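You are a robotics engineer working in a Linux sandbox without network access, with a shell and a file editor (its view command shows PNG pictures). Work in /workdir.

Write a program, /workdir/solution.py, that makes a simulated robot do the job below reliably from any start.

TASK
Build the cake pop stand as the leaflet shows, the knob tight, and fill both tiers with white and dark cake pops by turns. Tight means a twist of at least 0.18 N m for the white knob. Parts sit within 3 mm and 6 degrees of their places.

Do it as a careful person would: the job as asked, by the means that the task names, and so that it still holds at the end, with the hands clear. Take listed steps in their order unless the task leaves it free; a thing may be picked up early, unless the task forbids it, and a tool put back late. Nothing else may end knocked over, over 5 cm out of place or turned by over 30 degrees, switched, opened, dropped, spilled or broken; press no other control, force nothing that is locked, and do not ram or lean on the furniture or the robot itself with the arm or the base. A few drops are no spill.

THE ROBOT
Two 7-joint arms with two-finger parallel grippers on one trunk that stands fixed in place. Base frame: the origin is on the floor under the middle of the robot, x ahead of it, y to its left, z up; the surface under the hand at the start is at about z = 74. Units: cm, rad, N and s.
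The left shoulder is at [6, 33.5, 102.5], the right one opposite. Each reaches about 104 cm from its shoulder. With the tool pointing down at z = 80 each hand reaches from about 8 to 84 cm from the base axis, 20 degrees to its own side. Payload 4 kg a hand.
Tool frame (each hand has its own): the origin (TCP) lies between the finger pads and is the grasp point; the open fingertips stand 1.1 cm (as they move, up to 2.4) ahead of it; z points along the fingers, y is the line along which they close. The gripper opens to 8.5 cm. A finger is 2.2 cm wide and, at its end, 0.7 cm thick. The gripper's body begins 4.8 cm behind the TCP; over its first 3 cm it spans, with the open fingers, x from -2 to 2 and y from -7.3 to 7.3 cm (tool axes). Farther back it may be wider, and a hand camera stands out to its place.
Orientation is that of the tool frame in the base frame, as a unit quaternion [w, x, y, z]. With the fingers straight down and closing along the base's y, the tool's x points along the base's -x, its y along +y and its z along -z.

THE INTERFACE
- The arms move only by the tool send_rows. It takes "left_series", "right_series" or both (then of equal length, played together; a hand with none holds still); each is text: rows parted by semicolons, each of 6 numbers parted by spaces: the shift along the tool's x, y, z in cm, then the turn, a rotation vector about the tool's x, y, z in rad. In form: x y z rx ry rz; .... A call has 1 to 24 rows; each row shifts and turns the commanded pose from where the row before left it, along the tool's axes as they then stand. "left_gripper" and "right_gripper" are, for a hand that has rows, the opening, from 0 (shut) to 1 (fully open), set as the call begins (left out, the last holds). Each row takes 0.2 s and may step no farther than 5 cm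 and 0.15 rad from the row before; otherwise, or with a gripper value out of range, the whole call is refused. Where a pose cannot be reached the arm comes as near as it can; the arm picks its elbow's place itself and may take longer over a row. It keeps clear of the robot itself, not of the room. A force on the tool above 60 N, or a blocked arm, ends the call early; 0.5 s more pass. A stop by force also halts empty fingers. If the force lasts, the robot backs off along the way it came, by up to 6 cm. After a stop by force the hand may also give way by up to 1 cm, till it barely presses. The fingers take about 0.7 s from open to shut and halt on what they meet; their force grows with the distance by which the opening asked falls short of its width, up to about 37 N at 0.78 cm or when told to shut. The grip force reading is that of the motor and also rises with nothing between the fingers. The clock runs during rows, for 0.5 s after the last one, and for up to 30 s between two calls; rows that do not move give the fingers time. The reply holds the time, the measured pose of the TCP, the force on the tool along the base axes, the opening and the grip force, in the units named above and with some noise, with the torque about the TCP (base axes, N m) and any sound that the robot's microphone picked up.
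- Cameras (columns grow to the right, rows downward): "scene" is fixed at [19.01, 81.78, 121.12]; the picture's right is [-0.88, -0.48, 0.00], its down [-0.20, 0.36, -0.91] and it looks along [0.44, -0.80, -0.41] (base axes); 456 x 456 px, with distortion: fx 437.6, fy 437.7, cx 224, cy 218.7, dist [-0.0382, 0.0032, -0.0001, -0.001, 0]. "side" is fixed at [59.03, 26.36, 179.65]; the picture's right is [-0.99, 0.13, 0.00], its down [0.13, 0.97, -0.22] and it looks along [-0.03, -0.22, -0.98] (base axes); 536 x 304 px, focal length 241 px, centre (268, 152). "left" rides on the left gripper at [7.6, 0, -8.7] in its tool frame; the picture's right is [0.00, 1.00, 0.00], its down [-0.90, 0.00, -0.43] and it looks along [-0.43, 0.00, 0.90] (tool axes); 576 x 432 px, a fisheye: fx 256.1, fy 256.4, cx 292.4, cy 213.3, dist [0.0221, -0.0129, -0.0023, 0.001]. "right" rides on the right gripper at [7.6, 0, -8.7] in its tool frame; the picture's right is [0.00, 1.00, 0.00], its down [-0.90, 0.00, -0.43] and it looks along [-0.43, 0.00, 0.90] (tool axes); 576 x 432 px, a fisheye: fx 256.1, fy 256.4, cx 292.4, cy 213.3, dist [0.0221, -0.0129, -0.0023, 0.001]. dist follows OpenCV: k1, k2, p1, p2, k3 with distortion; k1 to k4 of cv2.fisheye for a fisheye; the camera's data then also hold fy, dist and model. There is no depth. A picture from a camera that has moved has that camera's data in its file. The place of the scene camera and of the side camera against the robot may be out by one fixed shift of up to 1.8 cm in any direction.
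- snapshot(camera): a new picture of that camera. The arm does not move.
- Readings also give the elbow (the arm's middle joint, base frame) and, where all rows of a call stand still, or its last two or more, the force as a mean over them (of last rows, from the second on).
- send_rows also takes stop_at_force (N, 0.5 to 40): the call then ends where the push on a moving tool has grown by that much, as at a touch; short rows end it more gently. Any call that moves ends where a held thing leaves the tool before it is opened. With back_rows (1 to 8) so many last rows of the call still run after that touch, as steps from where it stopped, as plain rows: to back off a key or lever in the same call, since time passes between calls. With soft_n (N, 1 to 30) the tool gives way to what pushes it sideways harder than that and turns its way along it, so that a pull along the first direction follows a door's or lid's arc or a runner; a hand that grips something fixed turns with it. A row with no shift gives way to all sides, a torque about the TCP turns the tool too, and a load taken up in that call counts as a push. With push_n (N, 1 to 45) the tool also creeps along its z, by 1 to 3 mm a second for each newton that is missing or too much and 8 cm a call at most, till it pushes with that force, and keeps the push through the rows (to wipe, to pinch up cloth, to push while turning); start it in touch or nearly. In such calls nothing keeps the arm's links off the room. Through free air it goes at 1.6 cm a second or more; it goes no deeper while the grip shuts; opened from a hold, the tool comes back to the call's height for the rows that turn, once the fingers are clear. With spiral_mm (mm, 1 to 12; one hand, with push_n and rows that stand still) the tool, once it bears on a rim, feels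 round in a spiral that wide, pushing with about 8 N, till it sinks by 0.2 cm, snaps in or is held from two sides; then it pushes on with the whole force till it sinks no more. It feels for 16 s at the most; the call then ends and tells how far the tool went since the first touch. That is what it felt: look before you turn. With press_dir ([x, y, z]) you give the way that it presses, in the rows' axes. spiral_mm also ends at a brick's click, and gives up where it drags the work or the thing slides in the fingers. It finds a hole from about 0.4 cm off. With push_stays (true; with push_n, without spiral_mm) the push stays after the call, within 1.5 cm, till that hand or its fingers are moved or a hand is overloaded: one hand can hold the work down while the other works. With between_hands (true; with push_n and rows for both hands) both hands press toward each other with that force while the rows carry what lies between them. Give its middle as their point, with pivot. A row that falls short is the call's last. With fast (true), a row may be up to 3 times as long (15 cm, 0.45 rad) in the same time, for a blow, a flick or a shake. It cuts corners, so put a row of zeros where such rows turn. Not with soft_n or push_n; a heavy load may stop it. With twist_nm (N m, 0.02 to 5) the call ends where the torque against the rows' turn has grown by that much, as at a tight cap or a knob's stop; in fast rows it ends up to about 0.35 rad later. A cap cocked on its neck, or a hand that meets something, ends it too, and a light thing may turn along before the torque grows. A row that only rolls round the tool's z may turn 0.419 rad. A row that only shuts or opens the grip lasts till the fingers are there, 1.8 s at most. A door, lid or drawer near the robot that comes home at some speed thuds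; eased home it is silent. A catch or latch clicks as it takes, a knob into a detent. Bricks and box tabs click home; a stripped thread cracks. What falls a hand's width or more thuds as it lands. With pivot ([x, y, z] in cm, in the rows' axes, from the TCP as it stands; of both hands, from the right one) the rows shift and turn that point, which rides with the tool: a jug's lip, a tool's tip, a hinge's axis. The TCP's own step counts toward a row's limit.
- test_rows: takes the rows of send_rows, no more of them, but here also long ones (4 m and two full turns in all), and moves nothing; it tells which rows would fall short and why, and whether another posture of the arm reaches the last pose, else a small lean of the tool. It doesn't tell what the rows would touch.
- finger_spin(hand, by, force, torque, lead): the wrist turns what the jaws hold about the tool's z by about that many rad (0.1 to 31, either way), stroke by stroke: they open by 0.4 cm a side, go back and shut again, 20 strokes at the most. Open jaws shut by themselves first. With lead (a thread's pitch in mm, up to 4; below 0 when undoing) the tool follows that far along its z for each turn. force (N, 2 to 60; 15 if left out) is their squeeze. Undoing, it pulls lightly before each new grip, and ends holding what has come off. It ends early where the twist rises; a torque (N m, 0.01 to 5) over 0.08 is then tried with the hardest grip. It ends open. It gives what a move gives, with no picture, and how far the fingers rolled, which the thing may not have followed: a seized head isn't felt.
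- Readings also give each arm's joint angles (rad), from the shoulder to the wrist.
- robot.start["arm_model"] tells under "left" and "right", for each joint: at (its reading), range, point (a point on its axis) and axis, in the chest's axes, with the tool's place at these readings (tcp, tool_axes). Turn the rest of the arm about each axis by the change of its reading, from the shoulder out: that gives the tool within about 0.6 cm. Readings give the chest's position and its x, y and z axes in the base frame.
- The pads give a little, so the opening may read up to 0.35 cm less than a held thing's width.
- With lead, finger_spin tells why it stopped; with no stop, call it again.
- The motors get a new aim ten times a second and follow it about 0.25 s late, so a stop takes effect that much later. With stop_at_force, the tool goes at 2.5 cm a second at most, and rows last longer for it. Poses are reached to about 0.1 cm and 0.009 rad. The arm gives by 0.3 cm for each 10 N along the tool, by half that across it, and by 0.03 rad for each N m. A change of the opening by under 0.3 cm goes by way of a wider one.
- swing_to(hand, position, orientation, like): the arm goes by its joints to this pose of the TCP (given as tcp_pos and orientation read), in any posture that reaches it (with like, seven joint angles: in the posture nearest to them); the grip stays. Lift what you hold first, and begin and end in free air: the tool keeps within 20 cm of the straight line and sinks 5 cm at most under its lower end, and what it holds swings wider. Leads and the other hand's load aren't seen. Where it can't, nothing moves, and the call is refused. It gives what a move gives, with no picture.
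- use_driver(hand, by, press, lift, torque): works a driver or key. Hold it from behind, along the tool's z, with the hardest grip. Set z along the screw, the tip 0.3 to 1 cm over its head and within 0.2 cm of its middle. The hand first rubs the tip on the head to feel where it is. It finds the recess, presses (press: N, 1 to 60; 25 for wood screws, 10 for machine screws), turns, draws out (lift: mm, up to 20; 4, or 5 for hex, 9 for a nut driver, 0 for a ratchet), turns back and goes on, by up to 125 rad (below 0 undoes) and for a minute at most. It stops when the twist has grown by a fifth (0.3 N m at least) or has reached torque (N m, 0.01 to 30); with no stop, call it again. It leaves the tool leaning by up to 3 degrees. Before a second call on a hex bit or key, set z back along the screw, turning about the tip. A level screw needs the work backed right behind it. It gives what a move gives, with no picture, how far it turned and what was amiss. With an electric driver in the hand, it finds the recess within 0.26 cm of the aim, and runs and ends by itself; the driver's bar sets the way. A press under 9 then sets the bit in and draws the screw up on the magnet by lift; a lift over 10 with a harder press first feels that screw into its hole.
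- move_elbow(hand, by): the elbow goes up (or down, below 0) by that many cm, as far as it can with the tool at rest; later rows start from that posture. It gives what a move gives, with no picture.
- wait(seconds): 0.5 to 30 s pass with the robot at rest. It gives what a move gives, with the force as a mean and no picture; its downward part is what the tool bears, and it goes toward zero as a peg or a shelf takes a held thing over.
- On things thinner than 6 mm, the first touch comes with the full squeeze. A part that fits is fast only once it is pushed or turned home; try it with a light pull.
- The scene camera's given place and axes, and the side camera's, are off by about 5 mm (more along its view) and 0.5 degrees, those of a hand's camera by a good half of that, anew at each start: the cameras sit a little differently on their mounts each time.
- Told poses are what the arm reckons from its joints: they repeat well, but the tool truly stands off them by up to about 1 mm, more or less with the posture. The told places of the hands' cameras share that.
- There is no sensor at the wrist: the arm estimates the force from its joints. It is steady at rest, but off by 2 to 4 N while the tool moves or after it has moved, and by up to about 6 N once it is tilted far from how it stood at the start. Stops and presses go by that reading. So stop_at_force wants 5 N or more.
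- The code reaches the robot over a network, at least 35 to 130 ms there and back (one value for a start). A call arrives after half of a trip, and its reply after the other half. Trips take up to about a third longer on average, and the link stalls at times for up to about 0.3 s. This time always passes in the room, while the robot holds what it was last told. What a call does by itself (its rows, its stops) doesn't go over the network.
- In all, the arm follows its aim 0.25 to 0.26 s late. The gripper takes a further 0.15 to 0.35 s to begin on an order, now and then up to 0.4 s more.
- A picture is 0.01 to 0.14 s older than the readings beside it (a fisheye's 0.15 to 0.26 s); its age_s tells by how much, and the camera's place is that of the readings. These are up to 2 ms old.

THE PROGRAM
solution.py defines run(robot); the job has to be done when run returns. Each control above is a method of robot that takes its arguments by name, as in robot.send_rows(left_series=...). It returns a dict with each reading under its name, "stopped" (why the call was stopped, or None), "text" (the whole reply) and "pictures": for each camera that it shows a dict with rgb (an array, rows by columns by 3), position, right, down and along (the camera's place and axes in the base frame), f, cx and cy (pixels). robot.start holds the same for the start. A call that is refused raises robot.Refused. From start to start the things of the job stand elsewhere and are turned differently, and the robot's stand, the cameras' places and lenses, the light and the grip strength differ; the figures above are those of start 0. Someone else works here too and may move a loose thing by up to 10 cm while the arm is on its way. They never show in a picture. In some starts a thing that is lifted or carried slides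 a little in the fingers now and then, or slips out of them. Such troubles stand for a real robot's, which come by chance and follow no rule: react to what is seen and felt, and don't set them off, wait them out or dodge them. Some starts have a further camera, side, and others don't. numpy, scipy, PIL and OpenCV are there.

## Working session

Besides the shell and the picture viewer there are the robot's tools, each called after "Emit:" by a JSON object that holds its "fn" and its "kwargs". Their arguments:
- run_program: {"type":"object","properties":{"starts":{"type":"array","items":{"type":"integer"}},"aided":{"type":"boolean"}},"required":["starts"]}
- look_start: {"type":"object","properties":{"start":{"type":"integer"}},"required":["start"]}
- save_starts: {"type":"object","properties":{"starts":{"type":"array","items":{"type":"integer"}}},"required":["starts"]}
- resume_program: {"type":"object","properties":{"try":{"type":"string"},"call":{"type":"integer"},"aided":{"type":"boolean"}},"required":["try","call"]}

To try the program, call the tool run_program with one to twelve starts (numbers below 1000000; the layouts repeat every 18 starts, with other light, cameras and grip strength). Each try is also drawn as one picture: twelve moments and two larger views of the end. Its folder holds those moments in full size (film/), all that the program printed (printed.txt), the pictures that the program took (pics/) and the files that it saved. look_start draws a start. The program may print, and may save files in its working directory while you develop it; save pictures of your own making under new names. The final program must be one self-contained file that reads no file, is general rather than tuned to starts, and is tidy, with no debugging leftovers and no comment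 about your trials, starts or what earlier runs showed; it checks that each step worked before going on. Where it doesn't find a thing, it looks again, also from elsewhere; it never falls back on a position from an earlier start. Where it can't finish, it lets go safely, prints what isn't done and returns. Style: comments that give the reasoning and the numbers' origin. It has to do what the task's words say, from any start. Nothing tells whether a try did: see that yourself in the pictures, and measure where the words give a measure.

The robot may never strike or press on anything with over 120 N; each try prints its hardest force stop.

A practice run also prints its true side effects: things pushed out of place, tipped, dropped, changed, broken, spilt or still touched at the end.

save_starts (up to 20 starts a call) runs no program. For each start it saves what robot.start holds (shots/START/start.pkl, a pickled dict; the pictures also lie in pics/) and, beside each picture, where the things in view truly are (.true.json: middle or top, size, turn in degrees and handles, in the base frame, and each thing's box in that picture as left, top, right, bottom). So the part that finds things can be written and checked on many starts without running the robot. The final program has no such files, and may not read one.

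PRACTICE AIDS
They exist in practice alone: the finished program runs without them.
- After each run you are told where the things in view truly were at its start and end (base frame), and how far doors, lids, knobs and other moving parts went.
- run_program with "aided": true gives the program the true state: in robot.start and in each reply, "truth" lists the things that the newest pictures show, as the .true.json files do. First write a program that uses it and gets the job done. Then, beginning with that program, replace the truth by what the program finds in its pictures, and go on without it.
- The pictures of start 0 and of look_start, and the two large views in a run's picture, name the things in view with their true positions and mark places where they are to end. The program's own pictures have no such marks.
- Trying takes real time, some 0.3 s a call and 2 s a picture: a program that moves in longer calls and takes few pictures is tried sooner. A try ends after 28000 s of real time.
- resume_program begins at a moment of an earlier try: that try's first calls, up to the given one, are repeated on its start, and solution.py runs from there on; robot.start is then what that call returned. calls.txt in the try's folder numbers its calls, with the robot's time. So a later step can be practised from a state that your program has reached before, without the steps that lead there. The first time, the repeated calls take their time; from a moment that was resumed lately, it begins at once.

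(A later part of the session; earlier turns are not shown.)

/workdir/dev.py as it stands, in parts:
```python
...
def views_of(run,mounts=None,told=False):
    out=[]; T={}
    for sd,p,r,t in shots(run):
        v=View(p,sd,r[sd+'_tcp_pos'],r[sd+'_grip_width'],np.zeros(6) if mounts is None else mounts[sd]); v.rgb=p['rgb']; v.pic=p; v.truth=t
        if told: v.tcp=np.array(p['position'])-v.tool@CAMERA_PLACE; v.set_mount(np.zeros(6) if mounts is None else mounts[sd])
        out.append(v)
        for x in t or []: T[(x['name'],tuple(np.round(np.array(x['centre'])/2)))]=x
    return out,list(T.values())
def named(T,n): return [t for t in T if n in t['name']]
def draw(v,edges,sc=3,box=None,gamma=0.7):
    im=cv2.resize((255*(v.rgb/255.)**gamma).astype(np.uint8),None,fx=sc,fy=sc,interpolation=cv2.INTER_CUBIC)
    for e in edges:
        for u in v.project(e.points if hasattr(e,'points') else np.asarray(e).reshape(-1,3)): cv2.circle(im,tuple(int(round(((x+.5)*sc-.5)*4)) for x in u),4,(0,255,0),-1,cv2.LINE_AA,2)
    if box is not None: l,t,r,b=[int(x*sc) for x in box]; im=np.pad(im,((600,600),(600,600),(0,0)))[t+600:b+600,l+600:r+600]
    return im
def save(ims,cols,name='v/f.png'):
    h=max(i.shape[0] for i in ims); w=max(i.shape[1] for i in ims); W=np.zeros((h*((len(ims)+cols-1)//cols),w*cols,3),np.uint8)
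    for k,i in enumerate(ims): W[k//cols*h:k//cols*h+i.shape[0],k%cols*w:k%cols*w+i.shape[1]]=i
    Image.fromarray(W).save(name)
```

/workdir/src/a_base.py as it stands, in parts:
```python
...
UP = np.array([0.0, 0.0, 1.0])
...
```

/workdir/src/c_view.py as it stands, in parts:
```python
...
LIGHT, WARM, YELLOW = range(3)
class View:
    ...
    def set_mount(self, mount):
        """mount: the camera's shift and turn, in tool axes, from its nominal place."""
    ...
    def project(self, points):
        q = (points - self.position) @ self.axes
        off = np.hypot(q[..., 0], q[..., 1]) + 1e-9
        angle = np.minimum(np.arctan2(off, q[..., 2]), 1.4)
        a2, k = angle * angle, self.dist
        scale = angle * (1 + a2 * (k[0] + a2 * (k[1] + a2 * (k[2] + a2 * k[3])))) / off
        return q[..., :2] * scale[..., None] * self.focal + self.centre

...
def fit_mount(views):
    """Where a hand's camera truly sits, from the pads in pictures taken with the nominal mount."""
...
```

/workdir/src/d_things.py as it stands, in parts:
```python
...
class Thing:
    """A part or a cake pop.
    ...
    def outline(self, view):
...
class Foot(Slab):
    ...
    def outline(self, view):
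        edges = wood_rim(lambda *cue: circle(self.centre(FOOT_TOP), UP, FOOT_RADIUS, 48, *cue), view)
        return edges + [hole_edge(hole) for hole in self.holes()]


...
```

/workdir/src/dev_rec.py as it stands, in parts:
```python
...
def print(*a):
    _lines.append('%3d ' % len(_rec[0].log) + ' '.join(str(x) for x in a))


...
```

```bash
cd /workdir && cat src/h_arm.py src/i_plan.py
```

```text
# ------------------------------------------------------------------ the arms

# From robot.start['arm_model']: three joints meet in the shoulder and three in the wrist.
SHOULDER = np.array([6.0, 33.5, 102.5])
UPPER_ARM, FOREARM, HAND = 42.07, 31.44, 31.0
STRETCH = 71.3          # shoulder to wrist; the elbow is then still bent by half a radian


class Pose:
    """One or many poses of a tool: the TCP, and the tool's axes as columns."""

    def __init__(self, tcp, axes):
        self.axes = np.asarray(axes, float)
        self.tcp = np.broadcast_to(tcp, self.axes.shape[:-1]).astype(float)
        self.ahead = self.axes[..., 2]

    def __getitem__(self, index):
        return Pose(self.tcp[index], self.axes[index])

    def __len__(self):
        return len(self.tcp)

    def shifted(self, shift):
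        return Pose(self.tcp + shift, self.axes)

    def backed(self, distance):
        return self.shifted(-distance * self.ahead)

    def to_room(self, points):
        return self.tcp[..., None, :] + points @ np.swapaxes(self.axes, -1, -2)

    def to_tool(self, points):
        return (points - self.tcp[..., None, :]) @ self.axes

    def misses(self, other, distance, angle):
        return norm(self.tcp - other.tcp) > distance or norm(turn_vector(self.axes.T @ other.axes)) > angle


def leaning(lean, spin):
    """Tool axes: fingers down and spun about the vertical, then tipped by the rotation vector lean."""
    return turn(lean) @ turn(np.multiply.outer(spin, UP)) @ DOWN


def glide(a, b, extra_turns=0):
    """Poses from a to b, 1.2 cm or 0.045 rad apart: close enough not to skip over a stick."""
    leans = [shortest_turn(-UP, pose.ahead) for pose in (a, b)]
    spin, end_spin = (bearing(-lean.T @ pose.axes[:, 0]) for lean, pose in zip(leans, (a, b)))
    lean, end_lean = turn_vector(leans)
    whirl = wrap(end_spin - spin) + extra_turns * TAU
    count = int(max(norm(b.tcp - a.tcp) / 1.2, (norm(end_lean - lean) + abs(whirl)) / 0.045)) + 2
    return Pose(np.linspace(a.tcp, b.tcp, count),
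                leaning(np.linspace(lean, end_lean, count), np.linspace(spin, spin + whirl, count)))


class Arm:
    def __init__(self, robot, side):
        self.robot, self.side = robot, side
        self.sign = 1 if side == 'left' else -1
        self.shoulder = SHOULDER * [1, self.sign, 1]
        # At home the hand is beside the work and its camera on the far side, which puts
        # the last joint in the middle of its range.
        self.home = Pose([42.0, 38.0 * self.sign, 104.0], leaning(np.zeros(3), np.pi))
        self.mount = np.zeros(6)
        self.held, self.width = None, 0.0       # the thing in the fingers, in the tool's axes, and how wide it is
        self.take(robot.start)

    def take(self, reply):
        def read(name):
            return reply[f'{self.side}_{name}']

        self.pose = Pose(read('tcp_pos'), Rotation.from_quat(np.roll(read('orientation'), -1)).as_matrix())
        self.opening, self.joints = read('grip_width'), np.array(read('joint angles'))
        self.force, self.moment = np.array(read('wrist_force')), np.array(read('moment'))
        stopped = reply.get('stopped')
        if self.held and (self.opening < self.width - 0.8 or 'left the tool' in (stopped or '')):
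            kind, self.held = self.held.kind, None
            raise Trouble(f'the {NAMES[kind]} has left the {self.side} hand')
        return stopped

    @property
    def load(self):
        """The held thing, in the room's axes."""
        return self.held.moved(self.pose.axes, self.pose.tcp)

    @load.setter
    def load(self, thing):
        self.held = thing.moved(self.pose.axes.T, -self.pose.tcp @ self.pose.axes)

    def posture(self, poses):
        """The wrist's place and its three joint angles, with the elbow up as the arm likes it."""
        wrist = poses.tcp - HAND * poses.ahead
        way, stretch = unit(wrist - self.shoulder), norm(wrist - self.shoulder)[..., None]
        along = (UPPER_ARM ** 2 - FOREARM ** 2 + stretch ** 2) / (2 * stretch)
        rise = np.sqrt(np.maximum(UPPER_ARM ** 2 - along ** 2, 1))
        fore = unit((stretch - along) * way - rise * unit(UP - way * way[..., 2:]))
        elbow_axis, bend_axis = unit(np.cross(UP, way)), unit(np.cross(fore, poses.ahead))

        def angle(a, b, about):
            return self.sign * np.arctan2(dot(np.cross(a, b), about), dot(a, b))

        return (wrist, angle(elbow_axis, bend_axis, fore), angle_between(fore, poses.ahead),
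                angle(bend_axis, -poses.axes[..., 1], poses.ahead))

    def strain(self, poses):
        """0 where the arm is at ease, about 1 near a limit, and infinite beyond."""
        wrist, roll, bend, twist = self.posture(poses)
        stretch = norm(wrist - self.shoulder)
        # Each with the value up to which it is easy, and its limit.  The limits stay 0.15
        # to 0.3 rad inside the joints' ranges, away from the straight wrist, where the arm
        # loses a freedom, and from the trunk.
        limits = [(stretch, 66, STRETCH), (stretch, 42, 34), (wrist[..., 0], 32, 24), (abs(roll), 1.0, 1.8),
                  (bend, 0.7, 0.35), (bend, 1.6, 1.9), (abs(twist), 1.8, 2.8)]
        shares = np.array([np.maximum((value - easy) / (limit - easy), 0) for value, easy, limit in limits])
        return np.where(shares > 1, np.inf, shares ** 2).sum(0)

    def within_reach(self, poses):
        """The poses, drawn level toward the shoulder where they are too far from it."""
        way = poses.tcp - HAND * poses.ahead - self.shoulder
        level = way * [1, 1, 0]
        excess = norm(level) - np.sqrt((STRETCH + 0.3) ** 2 - way[..., 2] ** 2)
        return poses.shifted(-unit(level) * np.maximum(excess, 0)[..., None])

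    def rows(self, poses, pace):
        """Rows through these poses, of at most `pace` cm and 0.14 rad."""
        rows, last = [], self.pose
        for pose in poses:
            spin = turn_vector(last.axes.T @ pose.axes)
            count = int(max(norm(pose.tcp - last.tcp) / pace, norm(spin) / 0.14)) + 1
            for i in range(count):
                axes = last.axes @ turn(spin * i / count)
                rows.append([*(pose.tcp - last.tcp) @ axes / count, *spin / count])
            last = pose
        return rows

    def series(self, rows):
        return {f'{self.side}_series': ';'.join(' '.join(f'{value:.5f}' for value in row) for row in rows)}

    def send(self, rows, **options):
        """Returns why the arm stopped early, or None."""
        for first in range(0, len(rows), 24):
            stopped = self.take(self.robot.send_rows(**self.series(rows[first:first + 24]), **options))
            if stopped:
                return stopped

    def follow(self, poses, pace=4.0):
        """Through free air.  Two still rows let the arm settle before a picture."""
        stopped = self.send(self.rows(poses, pace) + still(2))
        if stopped:
            raise Trouble(f'the {self.side} arm was stopped: {stopped}')

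    def feel(self, pose, force, pace=0.4):
        """Slowly to a pose; tells whether a touch stopped it."""
        return bool(self.send(self.rows([pose], pace), stop_at_force=force))

    def reaches(self, poses):
        return 'fall short' not in self.robot.test_rows(**self.series(self.rows(poses, 400)[:24]))['text']

    def grip(self, opening):
        self.send(still(2), **{f'{self.side}_gripper': opening / OPEN})

    def let_go(self, opening):
        self.held = None
        self.grip(opening)

    def aimed(self, goal):
        """The pose, turned least from the present one, that brings the held thing to the goal."""
        load = self.load
        rotation = shortest_turn(load.axis, goal.axis)
        if load.kind == 'tier':
            rotation = turn(UP * wrap(bearing(goal.spoke) - bearing(rotation @ load.spoke), TAU / 4)) @ rotation
        return Pose(goal.origin - rotation @ (load.origin - self.pose.tcp), rotation @ self.pose.axes)

    def swing_home(self):
        """By the joints, which also undoes a wound-up wrist or a flipped shoulder."""
        orientation = np.roll(Rotation.from_matrix(self.home.axes).as_quat(), 1)
        self.take(self.robot.swing_to(hand=self.side, position=self.home.tcp.tolist(), orientation=orientation.tolist(),
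                                      like=[0.0, 0.2, 0.0, 1.7, 0.0, 1.25, 0.0]))

    def look(self):
        picture = self.robot.snapshot(camera=self.side)['pictures'][self.side]
        return View(picture, self.side, self.pose.tcp, self.opening, self.mount)


def still(count):
    return [[0.0] * 6] * count


# ------------------------------------------------------------------ planning

# Ways to take a thing in ever tighter places: how far above the usual place the fingers stay
# (as a share of the grip's depth) and how far to the side of it, how much wider than the
# thing they open, and what that costs in safety.  The last suits straight walls alone.
STYLES = np.array([(0.0, 0.0, 1.8, 0.0), (0.27, 0.0, 1.8, 0.3), (0.27, 0.0, 0.8, 1.2), (0.27, 0.5, 0.9, 2.0),
                   (0.27, -0.5, 0.9, 2.0), (0.5, 0.0, 0.8, 2.2), (1.1, 0.0, 1.2, 4.0)])
HOVER = 6.0         # from here the camera checks a thing before the fingers go round it
RELEASE = 1.0       # the fingers let go by this much
RELAY_COST = 3.0    # of setting a thing down on the way, to take it anew


class Holds:
    """Ways for a thing to sit in the fingers: its origin and its frame in the tool's axes.

    The fingers close on `width`, `depth` behind their tips and `along` the thing's axis.
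    The axis is pitched from the tool's z toward the camera, and yawed toward a finger.
    """

    def __init__(self, width, depth, alongs, pitches, yaws=(0,)):
        along, pitch, yaw = np.array(list(itertools.product(alongs, np.radians(pitches), np.radians(yaws)))).T
        aims = np.column_stack([np.cos(yaw) * np.sin(pitch), np.sin(yaw), np.cos(yaw) * np.cos(pitch)])
        self.width, self.depth, self.frames = width, depth, shortest_turn(UP, aims)
        self.origins = (fingertip(width) - depth) * UP - along[:, None] * aims
        self.costs = np.minimum(pitch ** 2 * np.where(pitch < 0, 1.5, 1), 2.5) + 2 * yaw ** 2

    @classmethod
    def of(cls, arm):
        """The one hold that an arm has."""
        holds = cls(arm.width, 0, [0], [0])
        holds.origins, holds.frames = arm.held.origin[None], arm.held.frame[None]
        return holds

    def poses(self, thing, count):
        """The tool's poses for each hold, in `count` even steps round the thing's axis."""
        spins = turn(np.multiply.outer(np.arange(count) * TAU / count, UP))
        axes = thing.frame @ spins @ np.swapaxes(self.frames, 1, 2)[:, None]
        return Pose(thing.origin - np.einsum('hsij,hj->hsi', axes, self.origins), axes)


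PITCHES = (0, 15, 30, 45, 60, -15, -30, -45, -60)
# The hub is only 2 cm high and the collar 1.2 cm.  A stick that is pitched away from the
# camera by 20 to 55 degrees hides behind its ball; one that lies is 82 degrees from plumb.
HOLDS = {'column': Holds(3.0, 1.1, [1.2], PITCHES + (90,)), 'tier': Holds(2.8, 1.1, [0.6], PITCHES),
         'collar': Holds(2.2, 0.5, [0.4], PITCHES + (90,)), 'knob': Holds(2.9, 1.1, [1.3], PITCHES + (90, 135))}
HOLDS['white'] = HOLDS['dark'] = Holds(
    2 * BALL_RADIUS, 1.1, [0], (0, 15, 30, 42, 54, 66, 82, 100, -15, -66, -82, -100, -115, -130), 
    (0, 20, -20, 40, -40, 55, -55))
# Where there is no room for the fingers beside its ball, a pop is fetched out by its stick.
STICK_HOLDS = Holds(2 * STICK_RADIUS, 0.7, [3.2, 4.5, 6.5], (67, 82, 97, 112, -67, -82, -97, -112, -127))


def unease(poses, boxes, obstacles):
    """The cost of coming near things: slight at 1 cm, and infinite within what the cameras may err by."""
    if not len(poses):
        return np.zeros(0)
    gaps = gripper_gaps(poses, boxes, obstacles)
    return np.where(gaps < 0.12, np.inf, 4 * np.exp(-abs(gaps) / 0.3)).sum(1)


def jaws(width, spare):
    """All that the fingers sweep as they shut on a thing."""
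    tip = fingertip(width)
    swept = [[-PAD_HALF_WIDTH, -(width + spare) / 2, tip - 3.75], [PAD_HALF_WIDTH, (width + spare) / 2, tip]]
    return np.concatenate([gripper_boxes(width + spare), [swept]])


class Bulk:
    """What of a thing the fingers have to keep off: the tier's disc, and a pop's stick or its ball."""

    def __init__(self, thing, holds):
        self.thing = thing
        if holds is STICK_HOLDS:
            self.spheres = beads(thing.origin, BALL_RADIUS)
        elif thing.is_pop:
            self.spheres = beads(thing.at(np.geomspace(1.7, STICK_LENGTH, 16)), STICK_RADIUS)
        else:
            self.spheres = beads([])

    def gap(self, points):
        if self.thing.kind != 'tier':
            return np.full(points.shape[:-1], np.inf)
        start, *size = self.thing.cylinders()[1]
        return cylinder_gap(points, self.thing.at(start), self.thing.axis, *size)

    def beads(self):
        return self.spheres


def rise_of(thing, world):
    """How far a thing has to move straight up or down to be free of its place."""
    hole = world.hole_of(thing)
    if hole:
        return hole.depth + 1.8
    on_rod = not thing.is_pop and norm((thing.origin - world.foot.middle)[:2]) < 1
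    return ROD_TOP + 1.2 - thing.end[2] if on_rod else 2.5


def as_let_go(thing):
    """A thing that is to lie is let go level and 0.2 cm over the table, which leaves room for the fingers."""
    return thing if thing.upright else Thing(thing.kind, thing.origin + 0.2 * UP, thing.axis * [1, 1, 0])


class Stances:
    """For each arm and hold, the best pose in which to take a thing where it is, or to leave it there."""

    def __init__(self, world, arms, thing, holds, taking, without=()):
        self.thing, self.holds, self.rise = thing, holds, rise_of(thing, world)
        self.obstacles = world.obstacles(thing, *without)
        poses = holds.poses(thing if taking else as_let_go(thing), 4 if thing.kind == 'tier' and not taking else 24)
        stops = poses, poses.backed(HOVER if taking else 4.0), poses.shifted(self.rise * UP)
        costs = np.array([np.max([arm.strain(stop) for stop in stops], 0) for arm in arms])
        # Beyond 70 degrees of lean the forearm, which isn't modelled, would come too low.
        lean = angle_between(poses.ahead, -UP)
        costs += np.where(lean > np.radians(70), np.inf, 0.5 * lean ** 2)
        if thing.kind == 'knob' and not taking:
            # Strokes to both sides want the last joint in the middle of its range.
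            costs += [arm.posture(poses)[3] ** 2 for arm in arms]
        alive = np.isfinite(costs).any(0)
        crowding, self.styles = np.full(alive.shape, np.inf), np.zeros(alive.shape, int)
        crowding[alive], self.styles[alive] = (self.taking if taking else self.leaving)(poses[alive])
        costs += crowding
        self.poses, self.spins, self.costs = poses, costs.argmin(-1), costs.min(-1)

    def taking(self, poses):
        thing, width = self.thing, self.holds.width
        best, styles = np.full(len(poses), np.inf), np.zeros(len(poses), int)
        for style, (_, _, spare, extra) in enumerate(STYLES[:-1] if thing.is_pop else STYLES):
            styled = self.styled(poses, style)
            cost = np.where(best > extra + 0.5, extra, np.inf)
            # Most poses fail at the table, which is quick to test.
            for boxes, obstacles in ((jaws(width, spare), self.obstacles[:1]), (jaws(width, spare), self.obstacles[1:]),
                                     (gripper_boxes(width), [Bulk(thing, self.holds)])):
                alive = np.isfinite(cost)
                cost[alive] += unease(styled[alive], boxes, obstacles)
            styles[cost < best], best = style, np.minimum(best, cost)
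        return self.with_way_in(best, poses), styles

    def leaving(self, poses):
        return self.with_way_in(unease(poses, gripper_boxes(self.holds.width + RELEASE), self.obstacles), poses), 0

    def with_way_in(self, costs, poses):
        """The costs, raised where the way in or out is tighter than the place itself."""
        for passing in (poses.backed(3.5), poses.shifted(0.5 * self.rise * UP), poses.shifted(self.rise * UP)):
            alive = np.isfinite(costs)
            costs[alive] = np.maximum(costs[alive], unease(passing[alive], gripper_boxes(self.holds.width), self.obstacles))
        return costs

    def styled(self, poses, style):
        higher, aside = STYLES[style, :2]
        return poses.shifted(higher * self.holds.depth * UP + aside * poses.axes[..., 0])

    def pose(self, arm, hold):
        """The pose, and how much wider than the thing the fingers open."""
        index = hold, self.spins[arm, hold]
        return self.styled(self.poses[index], self.styles[index]), STYLES[self.styles[index], 2]


class Move:
    """The best way to take a thing from one place to another in one hold."""

    def __init__(self, source, target):
        costs = source.costs + target.costs + source.holds.costs
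        if target.thing.kind == 'knob' and target.rise != 2.5:
            costs[:, 1:] = np.inf       # to be spun, it has to sit along the tool's axis
        self.arm, hold = np.unravel_index(costs.argmin(), costs.shape)
        self.cost, self.thing, self.goal, self.width = costs.min(), source.thing, target.thing, source.holds.width
        self.pose, self.spare = source.pose(self.arm, hold)
        self.dbg = source.holds.frames[hold][:, 2], source.styles[hold, source.spins[self.arm, hold]]


def standing_in(hole, colour):
    return Thing(colour, hole.ball)


def rests(world, thing):
    """Where a thing could wait to be taken anew: on free table near the robot, or in the block."""
    others = world.obstacles(thing)[1:]
    spots = np.array(list(itertools.product(range(42, 76, 2), range(-44, 50, 2), [TABLE + 1.0])))
    free = np.minimum.reduce([other.gap(spots) for other in others])
    merit = np.minimum(free - 10, 0) - 0.03 * norm(spots - thing.origin) - 0.08 * abs(spots[:, 0] - 55)
    chosen = []
    for spot in spots[np.argsort(-merit)]:
        if len(chosen) < 3 and all(norm(spot - other) > 15 for other in chosen):
            chosen.append(spot)
    places = []
    for spot in chosen:
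        if not thing.is_pop:
            places.append(Thing(thing.kind, at_height(spot, TABLE + thing.length)))
        # A knob that stands on its head is turned over by way of its side.
        if thing.is_pop or thing.kind == 'knob' and thing.axis[2] > 0.5:
            slope = (BALL_RADIUS - STICK_RADIUS) / STICK_LENGTH * thing.is_pop
            places += [Thing(thing.kind, at_height(spot, TABLE + thing.radius) - 2 * way, way - slope * UP)
                       for way in heading(np.radians([-100, -50, 0, 50, 100]))]
    places = [place for place in places if min(other.gap(place.beads()[:, :3]).min() for other in others) > 2]
    spare_holes = [hole for hole in world.holes() if not hole.colour and not world.pop_in(hole)]
    return places + [standing_in(hole, thing.kind) for hole in spare_holes if thing.is_pop]


def relay(world, arms, source, target):
    """The first move of the best way by a rest, and the cost of both moves."""
    thing, best = source.thing, (None, np.inf)
    places = rests(world, thing)
    by_stick = [Stances(world, arms, thing, STICK_HOLDS, True)] if thing.is_pop else []
    for place in places:
        again = None
        for start in [source] + by_stick * (not world.hole_of(place)):
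            if np.min(start.costs + start.holds.costs) + RELAY_COST > best[1]:
                continue
            first = Move(start, Stances(world, arms, place, start.holds, False, [thing]))
            if first.cost + RELAY_COST < best[1]:
                again = again or Stances(world, arms, place, source.holds, True, [thing])
                then = Move(again, target).cost if target else np.min(again.costs + again.holds.costs)
                # A rest from which the goal is still out of reach is better than no move at all.
                best = min(best, (first, first.cost + RELAY_COST + min(then, 30)), key=lambda pair: pair[1])
    return best


def plan(world, arms, things, goal):
    """The next move toward getting one of the things to the goal, or None."""
    holds = HOLDS[goal.kind]
    target = Stances(world, arms, goal, holds, False)
    sources = [Stances(world, arms, thing, holds, True) for thing in things]
    moves = [Move(source, target) for source in sources]
    # Pops that lie about fit few holes directly, so they go first where they do.
    best = min(moves, key=lambda move: move.cost + RELAY_COST * bool(world.hole_of(move.thing)))
    if best.cost < 7:
        return best
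    options = [(move, move.cost) for move in moves] + [relay(world, arms, source, target) for source in sources]
    best, cost = min(options, key=lambda pair: pair[1])
    return best if np.isfinite(cost) else None


def pressing_pose(world, arm):
    """Where a shut hand can hold the foot down, leaning well away from the rod and from the other hand."""
    toward = bearing(arm.shoulder - world.foot.middle)
    # Between the holes, and far enough in that the push doesn't tip the foot.
    sides = [side for side in world.foot.yaw + np.arange(12) * TAU / 12 if abs(wrap(side - toward)) < 1.5]
    side, lean, spin = np.array(list(itertools.product(sides, np.radians([45, 55]), np.arange(24) * TAU / 24))).T
    axes = leaning(np.cross(UP, heading(side)) * lean[:, None], spin)
    tips = Pose(np.zeros(3), axes).to_room(np.vstack([box_corners(box) for box in finger_boxes(0.0)]))
    lowest = tips[np.arange(len(tips)), tips[..., 2].argmin(1)]
    poses = Pose(world.foot.centre(FOOT_TOP) + 7.6 * heading(side) - fingertip(0) * axes[..., 2], axes)
    poses = poses.shifted((FOOT_TOP - poses.tcp[:, 2:] - lowest[:, 2:]) * UP)
    others = [obstacle for obstacle in world.obstacles() if obstacle is not world.foot]
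    # The pads' flat end bears better than a corner, and the side of the arm's own shoulder is freest.
    costs = arm.strain(poses) + unease(poses, gripper_boxes(0.0), others) + wrap(side - toward) ** 2
    costs += arm.strain(poses.backed(HOVER)) + 2 * abs(axes[:, 2, 1])
    if not np.isfinite(costs.min()):
        raise Trouble(f'the {arm.side} hand has no room to hold the foot')
    return poses[costs.argmin()]


class OtherHand:
    """The hand that isn't moving, as an obstacle."""

    def __init__(self, arm):
        self.pose, self.boxes = arm.pose, gripper_boxes(arm.opening)

    def gap(self, points):
        local = (points - self.pose.tcp) @ self.pose.axes
        return box_gaps(local, self.boxes)

    def beads(self):
        return beads(self.pose.to_room(np.vstack([box_edges(box, 4.0) for box in self.boxes[-5:]])))


def route(arm, goal, obstacles):
    """Legs of a free path to a pose: up, across and down, no higher than need be."""
    start, boxes = arm.pose, gripper_boxes(arm.opening)
    # The wrist has to turn the way that keeps its last joint in range.
    extra_turns = min((0, 1, -1), key=lambda turns: abs(np.unwrap(arm.posture(glide(start, goal, turns))[3])).max())
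    ends = np.minimum(*(gripper_gaps(pose[None], boxes, obstacles, arm.held)[0] for pose in (start, goal)))
    options = []
    for height in np.arange(max(start.tcp[2], goal.tcp[2]), 113, 2.5):
        top_start, top_goal = (Pose(at_height(pose.tcp, height), pose.axes) for pose in (start, goal))
        legs = [arm.within_reach(leg) for leg in (glide(start, top_start), glide(top_start, top_goal, extra_turns),
                                                  glide(top_goal, goal))]
        up, over, down = (gripper_gaps(leg, boxes, obstacles, arm.held).min(0) for leg in legs)
        # The quick way across wants 2.5 cm to spare; up and down may be as tight as the ends are.
        lack = max(np.max(np.minimum(ends, 1.0) - 0.1 - np.minimum(up, down)), 0.2 * (2.5 - over.min()))
        options.append((lack, np.min(np.minimum.reduce([up, over - 0.5, down]) - np.minimum(ends - 0.15, 0.1)), legs))
        if lack <= 0:
            break
    _, spare, legs = min(options, key=lambda option: option[0])
    if spare < 0:
        raise Trouble(f'there is no free way for the {arm.side} hand')
    return legs
```

```bash
cd /workdir && cat src/j_job.py src/dev_rec.py; cat dev.py data.py; ls
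```

```text
# ------------------------------------------------------------------ the job

# Where each hand looks from, as x, y to its own side, z and forward lean.  With a lean of
# CAMERA_TILT the camera looks straight down.  All are above the finished stand.
LOOKOUTS = [(42, 38, 100, 0), (42, 12, 100, 0), (71, 12, 97, CAMERA_TILT), (71, 38, 97, CAMERA_TILT),
            (49, 38, 97, CAMERA_TILT), (49, 12, 97, CAMERA_TILT)]
TOUCH = 9.0             # N; the force reading is off by up to 4 N while the tool moves
THREAD_PITCH = 1.25     # mm, that of an M8 rod
KNOB_ENTRY = 0.38       # the knob goes this far onto the rod before the threads meet
TIGHT = 0.3             # N m: the 0.18 asked for, and the 0.1 by which the reading ripples


class Job:
    def __init__(self, robot):
        self.robot, self.world = robot, World()
        self.arms = [Arm(robot, side) for side in ('left', 'right')]
        self.calibrated = self.fresh = False

    def other(self, arm):
        return self.arms[arm is self.arms[0]]

    # -------------------------------------------------------------- getting about

    def go(self, arm, pose):
        legs = route(arm, pose, self.world.obstacles() + [OtherHand(self.other(arm))])
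        # Every third pose makes a row, and a repeated one keeps the arm from cutting the corner.
        arm.follow([leg[i] for leg in legs for i in [*range(3, len(leg), 3), -1, -1]][:-1])
        if arm.pose.misses(legs[-1][-1], 0.5, 0.04):
            raise Trouble(f'the {arm.side} arm fell short')

    def go_home(self, arm):
        if arm.pose.misses(arm.home, 1.0, 0.1):
            self.go(arm, arm.home)

    # -------------------------------------------------------------- looking

    def lookout(self, arm, x, y, z, lean):
        self.go(arm, arm.within_reach(Pose([x, y, z], leaning([0, -lean, 0], np.pi))))
        return arm.look()

    def calibrate(self, arm, views):
        """The pads at two openings tell where the camera sits on the hand."""
        self.go(arm, Pose([49, 25 * arm.sign, 97], arm.pose.axes))
        arm.grip(3.0)
        arm.mount = fit_mount([views[0], views[-1], arm.look()]).values
        for view in views:
            view.set_mount(arm.mount)

    def survey(self):
        views = []
        for arm in self.arms:
            self.go_home(self.other(arm))
            arm.grip(OPEN)
            own = [self.lookout(arm, x, y * arm.sign, z, lean) for x, y, z, lean in LOOKOUTS]
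            if not self.calibrated:
                self.calibrate(arm, own)
            views += own
        self.calibrated = True
        world = self.world
        before = world.foot
        foot, world.block, tier, leaflet = find_wood(views)
        if not foot:
            raise Trouble('the foot is not in sight')
        # The foot looks the same every 60 degrees, but the colours of its holes don't.
        yaw = before.yaw + wrap(foot.yaw - before.yaw, TAU / 6) if before else foot.yaw
        world.foot = Foot(*foot.middle[:2], yaw)
        world.leaflet, world.tray, world.cup = leaflet or world.leaflet, find_tray(views), find_cup(views)
        world.things = [tier] if tier and 'tier' not in world.built else []
        for kind in ('column', 'collar', 'knob'):
            if kind not in world.built:
                world.things += filter(None, [find_part(kind, views, world)])
        world.things += find_pops(views, world)[0]
        self.fresh = True

    # -------------------------------------------------------------- taking

    def take(self, move):
        arm, world, thing, pose = self.arms[move.arm], self.world, move.thing, move.pose
        self.go_home(self.other(arm))
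        arm.grip(move.width + move.spare)
        self.go(arm, pose.backed(HOVER))
        self.fresh = False
        for distance in (1.5, 0.0):
            seen = resight(thing, arm.look(), world)
            if not seen:
                raise Trouble(f'the {NAMES[thing.kind]} is not where it was')
            rotation = turn(UP * wrap(bearing(seen.axis) - bearing(thing.axis)) * (not thing.upright))
            pose, thing = Pose(seen.origin + rotation @ (pose.tcp - thing.origin), rotation @ pose.axes), seen
            arm.follow([pose.backed(max(distance + 3, 0) if distance else 1.5)], 1.0)
            if arm.feel(pose.backed(distance), TOUCH):
                arm.follow([arm.pose.backed(3.0)], 1.0)
                raise Trouble(f'the fingers met something on the way to the {NAMES[thing.kind]}')
        arm.grip(0.0)
        print('   opening', arm.opening)
        if not -0.45 < arm.opening - move.width < 0.3:
            arm.grip(move.width + move.spare)
            arm.follow([arm.pose.backed(3.0)], 1.0)
            raise Trouble(f'the fingers closed to {arm.opening:.1f} cm on the {NAMES[thing.kind]}')
        rise = rise_of(thing, world)
        world.things.remove(move.thing)
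        # The fingers have centred it.
        gripped = thing.at(0 if move.width > 1 else (pose.tcp - thing.origin) @ thing.axis)
        sideways = arm.pose.axes[:, 1]
        arm.load, arm.width = thing.moved(np.eye(3), sideways * ((arm.pose.tcp - gripped) @ sideways)), move.width
        arm.follow([arm.pose.shifted(rise * UP)], 0.8)
        return arm

    # -------------------------------------------------------------- putting

    def carry(self, arm, goal):
        """To just above the goal."""
        stances = Stances(self.world, [arm], goal, Holds.of(arm), False)
        if not np.isfinite(stances.costs.min()):
            raise Trouble(f'the {NAMES[goal.kind]} does not fit its place as it is held')
        self.go(arm, stances.pose(0, 0)[0].shifted(stances.rise * UP))

    def look_at_load(self, arm, stick=False):
        """A picture in which the held thing has been measured and then masked."""
        view = arm.look()
        load = sight_held(arm, view)
        if load and stick:
            load = sight_stick(load, view)
        if not load:
            raise Trouble(f'the {NAMES[arm.held.kind]} does not show in the fingers')
        arm.load = load
        hide_thing(view, load)
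        return view

    def sight_stand(self, view):
        world = self.world
        for thing in world.things + [world.seat(kind) for kind in world.built]:
            hide_thing(view, thing)
        foot, fit = fit_slab(world.foot, [view], (0.3, 0.3, 0.02))
        print('   foot', (foot.values - world.foot.values).round(2), fit.seen, '%.2f' % fit.support)
        if fit.support < 0.4:
            raise Trouble('the foot is not where it was')
        world.foot = foot

    def sight_hole(self, view, hole):
        """A hole's mouth anew, by its own dark spot among those of its neighbours."""
        mouths = np.array([other.mouth for other in self.world.holes()
                           if other.owner == hole.owner and not self.world.pop_in(other)])
        for thing in self.world.things:
            hide_thing(view, thing)

        def outline(shift, view, mouths):
            return [hole_edge(mouth + [*shift, 0]).only(~self.world.hides(view, mouth[None])) for mouth in mouths]

        rough = Fit([view], lambda shift, view: outline(shift, view, mouths), np.zeros(2), [0.3, 0.3])
        fine = Fit([view], lambda shift, view: outline(shift, view, [hole.mouth]), rough.values, [0.1, 0.1], (2.5, 2))
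        print('   hole', rough.values.round(2), rough.seen, '%.2f' % rough.support, fine.values.round(2), fine.seen, '%.2f' % fine.support)
        if max(rough.support, fine.support * (fine.seen > 5)) < 0.5:
            raise Trouble(f'the hole in the {hole.owner} is not where it was')
        return hole.mouth + [*fine.values, 0]

    def release(self, arm, thing):
        """Lets go, backs off and tells where the thing then is."""
        arm.let_go(arm.width + RELEASE)
        arm.follow([arm.pose.backed(4.0)], 1.0)
        return thing

    def plant(self, arm, hole):
        """The held pop into a hole."""
        kind = arm.held.kind
        self.carry(arm, standing_in(hole, kind))

        def at_depth(depth):
            return arm.aimed(Thing(kind, mouth + (STICK_LENGTH - depth) * UP))

        for attempt in range(3):
            for height in (0.9, 0.3):
                mouth = self.sight_hole(self.look_at_load(arm, stick=True), hole)
                arm.follow([at_depth(-height)], 0.5)
            touched = arm.feel(at_depth(hole.depth), TOUCH, 0.3)
            depth = mouth[2] - arm.load.end[2]
            print('   depth %.2f' % depth, touched, arm.force)
            if depth > hole.depth - 0.5:
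                break
            arm.follow([arm.pose.shifted((depth + 1.8) * UP)], 0.8)
        else:
            raise Trouble(f'the stick does not go into the hole in the {hole.owner}')
        pop = self.release(arm, standing_in(hole, kind))
        self.world.things.append(pop)
        if not resight(pop, arm.look(), self.world):
            raise Trouble(f'the {NAMES[kind]} did not stay in its hole')

    def lay(self, arm, goal):
        """The held thing onto the table."""
        self.carry(arm, goal)
        self.look_at_load(arm)
        arm.feel(arm.aimed(as_let_go(goal)), TOUCH)
        self.world.things.append(self.release(arm, goal))

    def onto_rod(self, arm, entry):
        """The held part over the rod's tip, by `entry` cm."""
        kind = arm.held.kind
        self.carry(arm, self.world.seat(kind))

        def at_depth(depth):
            seat = self.world.seat(kind)
            return arm.aimed(seat.moved(np.eye(3), (ROD_TOP - depth - SEATS[kind]) * UP))

        for height in (0.8, 0.3):
            self.sight_stand(self.look_at_load(arm))
            arm.follow([at_depth(-height)], 0.5)
        touched = arm.feel(at_depth(entry + 0.1), TOUCH, 0.2)
        print('   entry %.2f' % (ROD_TOP - arm.load.end[2]), touched, arm.force)
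        if ROD_TOP - arm.load.end[2] < min(entry - 0.15, 0.6):
            r = arm.send(still(4), push_n=8, spiral_mm=5, press_dir=(-UP @ arm.pose.axes).tolist())
            print('   spiral %.2f' % (ROD_TOP - arm.load.end[2]), r)

    def stack(self, arm):
        """The held part down the rod to its seat."""
        kind = arm.held.kind
        self.onto_rod(arm, 1.0)
        for force in (TOUCH + 3, 2 * TOUCH):
            touched = arm.feel(arm.pose.shifted((SEATS[kind] - 0.05 - arm.load.end[2]) * UP), force, 0.5)
            print('   seat %.2f' % (arm.load.end[2] - SEATS[kind]), touched, arm.force)
            if arm.load.end[2] < SEATS[kind] + 0.3:
                break
        else:
            raise Trouble(f'the {NAMES[kind]} does not slide down the rod')
        self.release(arm, None)
        self.world.built.append(kind)

    def hold_foot(self, arm):
        pose = pressing_pose(self.world, arm)
        arm.grip(0.0)
        self.go(arm, pose.backed(HOVER))
        arm.follow([pose.backed(1.0).shifted(0.3 * UP), pose.shifted(0.7 * UP)], 1.0)
        if not arm.feel(pose.shifted(-0.7 * UP), 6, 0.2):
            raise Trouble('the foot is not where it was')
        arm.send(still(6), push_n=25, push_stays=True, press_dir=(-UP @ arm.pose.axes).tolist())
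        print('   press', (arm.pose.tcp - pose.tcp).round(2), arm.force)

    def screw_on(self, arm):
        helper = self.other(arm)
        self.hold_foot(helper)
        self.onto_rod(arm, KNOB_ENTRY)
        arm.held = None
        self.world.built.append('knob')
        height = arm.pose.tcp[2]
        for _ in range(6):
            reply = self.robot.finger_spin(hand=arm.side, by=12, force=20, torque=TIGHT, lead=THREAD_PITCH)
            stopped = arm.take(reply)
            print('   spin', stopped, reply.get('fingers rolled'), '%.2f' % (arm.pose.tcp[2] - height), arm.joints[6])
            if stopped:
                break
        arm.grip(0.0)
        before = arm.moment[2]
        stopped = arm.send([[0, 0, 0, 0, 0, 0.05]] * 7, twist_nm=TIGHT)
        print('   twist', stopped, before, arm.moment[2])
        arm.grip(arm.width + RELEASE)
        arm.follow([arm.pose.backed(5.0)], 1.0)
        helper.follow([helper.pose.shifted(1.0 * UP), helper.pose.shifted(1.0 * UP).backed(HOVER)], 1.0)

    def put(self, arm, goal):
        hole = self.world.hole_of(goal)
        if hole:
            self.plant(arm, hole)
        elif goal.is_pop or goal.origin[2] < FOOT_TOP + 2:
            self.lay(arm, goal)
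        elif goal.kind == 'knob':
            self.screw_on(arm)
        else:
            self.stack(arm)

    # -------------------------------------------------------------- what comes next

    def wanted(self):
        """The places that the leaflet's next step fills."""
        world = self.world
        for kind in PARTS:
            if kind not in world.built:
                return [world.seat(kind)]
        holes = [hole for hole in world.holes() if hole.colour and not world.pop_in(hole)]
        # The far holes go first, so that no hand has to reach over a pop that it has set.
        return [standing_in(hole, hole.colour) for hole in sorted(holes, key=lambda hole: -hole.mouth[0])
                if hole.owner == holes[0].owner]

    def next_move(self):
        world = self.world

        def placed(thing):
            hole = world.hole_of(thing)
            return hole and hole.colour == thing.kind

        spare = [thing for thing in world.things if not placed(thing)]
        for thing in spare:
            # What lies on the foot would be in the way of the parts or the holes.
            if world.foot.gap(thing.beads()[:, :3]).min() < 0.8 and thing.beads()[:, 2].max() > FOOT_TOP:
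                move = relay(world, self.arms, Stances(world, self.arms, thing, HOLDS[thing.kind], True), None)[0]
                if move:
                    return move
        for goal in self.wanted():
            things = [thing for thing in spare if thing.kind == goal.kind]
            move = things and plan(world, self.arms, things, goal)
            if move:
                return move

    def work(self):
        for arm in self.arms:
            arm.swing_home()
        self.survey()
        for step in range(30):
            move = self.next_move()
            if not move:
                break
            u = move.dbg[0]
            print(move.thing.kind, move.thing.origin.round(1), '->', move.goal.origin.round(1), 'LR'[move.arm], 'pitch %.0f yaw %.0f style %d cost %.1f' % (np.degrees(np.arctan2(u[0], u[2])), np.degrees(np.arcsin(u[1])), move.dbg[1], move.cost))
            self.put(self.take(move), move.goal)
        for arm in self.arms:
            self.go_home(arm)


def run(robot):
    Job(robot).work()


class Recorder:
    """Development only: logs every call and reply (without the pixels)."""
    def __init__(self, robot):
        self._robot = robot
        self.start = robot.start
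        self.Refused = robot.Refused
        self.log = [('start', {}, self._slim(robot.start))]

    @staticmethod
    def _slim(r):
        out = dict(r)
        out['pictures'] = {c: {k: v for k, v in p.items() if k != 'rgb'} for c, p in r['pictures'].items()}
        return out

    def __getattr__(self, name):
        def call(**kw):
            try:
                r = getattr(self._robot, name)(**kw)
            except self.Refused as e:
                self.log.append((name, kw, str(e)))
                raise
            self.log.append((name, kw, self._slim(r)))
            return r
        return call


_run, _print, _lines, _rec = run, print, [], []


def print(*a):
    _lines.append('%3d ' % len(_rec[0].log) + ' '.join(str(x) for x in a))


def run(robot):
    import pickle, traceback
    rec = Recorder(robot); _rec.append(rec)
    np.set_printoptions(precision=2, suppress=True, linewidth=200)
    try:
        _run(rec)
    except Exception:
        _lines.append(traceback.format_exc()); _print(_lines[-1][-300:])
    finally:
        pickle.dump(rec.log, open('log.pkl', 'wb'))
        open('dev.txt', 'w').write('\n'.join(_lines) + '\n')
        _print('\n'.join(l for l in _lines if '!' in l[:6])[-600:])
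import sys,glob,warnings,time; sys.path.insert(0,'/workdir')
from data import *
for f in sorted(glob.glob('/workdir/src/[a-y]_*.py')): exec(compile(open(f).read(),f,'exec'))
np.set_printoptions(precision=2,suppress=True,linewidth=200)
def views_of(run,mounts=None,told=False):
    out=[]; T={}
    for sd,p,r,t in shots(run):
        v=View(p,sd,r[sd+'_tcp_pos'],r[sd+'_grip_width'],np.zeros(6) if mounts is None else mounts[sd]); v.rgb=p['rgb']; v.pic=p; v.truth=t
        if told: v.tcp=np.array(p['position'])-v.tool@CAMERA_PLACE; v.set_mount(np.zeros(6) if mounts is None else mounts[sd])
        out.append(v)
        for x in t or []: T[(x['name'],tuple(np.round(np.array(x['centre'])/2)))]=x
    return out,list(T.values())
def named(T,n): return [t for t in T if n in t['name']]
def draw(v,edges,sc=3,box=None,gamma=0.7):
    im=cv2.resize((255*(v.rgb/255.)**gamma).astype(np.uint8),None,fx=sc,fy=sc,interpolation=cv2.INTER_CUBIC)
    for e in edges:
        for u in v.project(e.points if hasattr(e,'points') else np.asarray(e).reshape(-1,3)): cv2.circle(im,tuple(int(round(((x+.5)*sc-.5)*4)) for x in u),4,(0,255,0),-1,cv2.LINE_AA,2)
    if box is not None: l,t,r,b=[int(x*sc) for x in box]; im=np.pad(im,((600,600),(600,600),(0,0)))[t+600:b+600,l+600:r+600]
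    return im
def save(ims,cols,name='v/f.png'):
    h=max(i.shape[0] for i in ims); w=max(i.shape[1] for i in ims); W=np.zeros((h*((len(ims)+cols-1)//cols),w*cols,3),np.uint8)
    for k,i in enumerate(ims): W[k//cols*h:k//cols*h+i.shape[0],k%cols*w:k%cols*w+i.shape[1]]=i
    Image.fromarray(W).save(name)
import pickle,glob,numpy as np,json
from PIL import Image
def load(run):
    """log with rgb restored: list of (name,kw,reply)"""
    log=pickle.load(open(f'runs/{run}/log.pkl','rb'))
    fs=sorted(f for f in glob.glob(f'runs/{run}/pics/*.png') if not f.split('/')[-1].startswith('000_'))
    i=0
    for n,k,r in log:
        if n=='start':
            for c,p in r['pictures'].items():
                g=f'runs/{run}/pics/000_{c}.png'
                try: p['rgb']=np.array(Image.open(g).convert('RGB'))
                except Exception: pass
        elif n=='snapshot' and not isinstance(r,str):
            for c,p in r['pictures'].items():
                assert fs[i].endswith(c+'.png'); p['rgb']=np.array(Image.open(fs[i]).convert('RGB')); p['file']=fs[i]; i+=1
    return log
def shots(run):
    """(side, picture, last readings, truth)"""
    out=[]; last=None
    for n,k,r in load(run):
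        if isinstance(r,str): continue
        if 'left_tcp_pos' in r: last=r
        if n=='snapshot': out.append((k['camera'],r['pictures'][k['camera']],last,r.get('truth')))
    return out
SURVEYS=sorted(['010_start0']+['011_start%d'%s for s in (37,38,41,43,44,45)]+['012_start%d'%s for s in (39,58,60,46,47,48,49,50,51,52,53)],key=lambda r:int(r[9:])%18)
__pycache__
build.sh
cmp.py
data.py
dev.py
kin0.py
layouts.py
lib0.py
mont.py
mot0.py
pics
prof.py
runs
seq.sh
shots
solution.py
src
start0
summ.py
survey_script.py
t_all.py
t_cal.py
t_cal2.py
t_feat.py
t_find.py
t_find2.py
t_leaf.py
t_plan.py
t_pops.py
t_seq.py
t_show.py
t_stat.py
t_why.py
top.py
v
x_survey.py
```

```bash
cd /workdir; ls runs/013_start0 runs/013_start0/pics; cat runs/013_start0/printed.txt | tail -30; cat t_find.py
```

```text
runs/013_start0:
calls.txt
dev.txt
film
film.png
log.pkl
pics
printed.txt
solution.py

runs/013_start0/pics:
000_left.json
000_left.png
000_right.json
000_right.png
000_scene.json
000_scene.png
000_side.json
000_side.png
007_left.json
007_left.png
010_left.json
010_left.png
012_left.json
012_left.png
015_left.json
015_left.png
017_left.json
017_left.png
020_left.json
020_left.png
023_left.json
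023_left.png
028_right.json
028_right.png
031_right.json
031_right.png
033_right.json
033_right.png
036_right.json
036_right.png
038_right.json
038_right.png
041_right.json
041_right.png
044_right.json
044_right.png
050_left.json
050_left.png
053_left.json
053_left.png
061_left.json
061_left.png
063_left.json
063_left.png
074_left.json
074_left.png
077_left.json
077_left.png
085_left.json
085_left.png
087_left.json
087_left.png
098_left.json
098_left.png
101_left.json
101_left.png
()
    ~~~~~~~~~~~~~~~^^
  File "solution.py", line 1933, in work
    self.put(self.take(move), move.goal)
             ~~~~~~~~~^^^^^^
  File "solution.py", line 1708, in take
    raise Trouble(f'the {NAMES[thing.kind]} is not where it was')
<run_path>.Trouble: the brass collar is not where it was


from dev import *
import os
def cal_views(run):
    V,T=views_of(run); f=f'v/mount_{run}.pkl'
    if os.path.exists(f): M=pickle.load(open(f,'rb'))
    else:
        M={}
        for s in ('left','right'):
            L=[v for v in V if v.side==s]; g=fit_mount([L[0],L[-2],L[-1]]); M[s]=g.values; print(run,s,g.values[:3],np.degrees(g.values[3:]),'%.2f'%g.support)
        pickle.dump(M,open(f,'wb'))
    for v in V: v.set_mount(M[v.side])
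    return V,T
def survey_views(run):
    V,T=cal_views(run); return (V if run>'012' else V[:2]+V[5:]),T
```

```bash
cd /workdir && cat > t_close.py <<'E'
from dev import *
from t_find import *
run='013_start0'
V,T=views_of(run)
M={'left':fit_mount([V[0],V[5],V[6]]).values,'right':fit_mount([V[7],V[12],V[13]]).values}
for v in V: v.set_mount(M[v.side])
ims=[]
for v in V[-2:]:
    t=named(v.truth,'collar')[0]; print(t)
    th=Thing('collar',np.array(t['centre'])+0.6*UP)
    u=v.project(th.origin); box=(u[0]-50,u[1]-40,u[0]+50,u[1]+50)
    ims.append(draw(v,[],5,box)); ims.append(draw(v,[e.points[e.shown] for e in th.outline(v) if e.shown.any()],5,box))
    l,tp,r,b=[int(x) for x in box]
    y=v.channels[YELLOW][tp:b,l:r]; ims.append(cv2.resize(np.uint8(np.clip(y*300+50,0,255))[...,None].repeat(3,2),None,fx=5,fy=5))
save(ims,3)
E
OMP_NUM_THREADS=1 python3 t_close.py
```

```text
{'name': 'brass collar', 'centre': [65.6, 45.8, 74.6], 'size': [2.2, 2.1, 1.2], 'yaw': -89.0, 'tilt': 0, 'foot_top_z': [74.0, 75.2]}
{'name': 'brass collar', 'centre': [65.6, 45.8, 74.6], 'size': [2.2, 2.1, 1.2], 'yaw': -89.0, 'tilt': 0, 'foot_top_z': [74.0, 75.2]}
```

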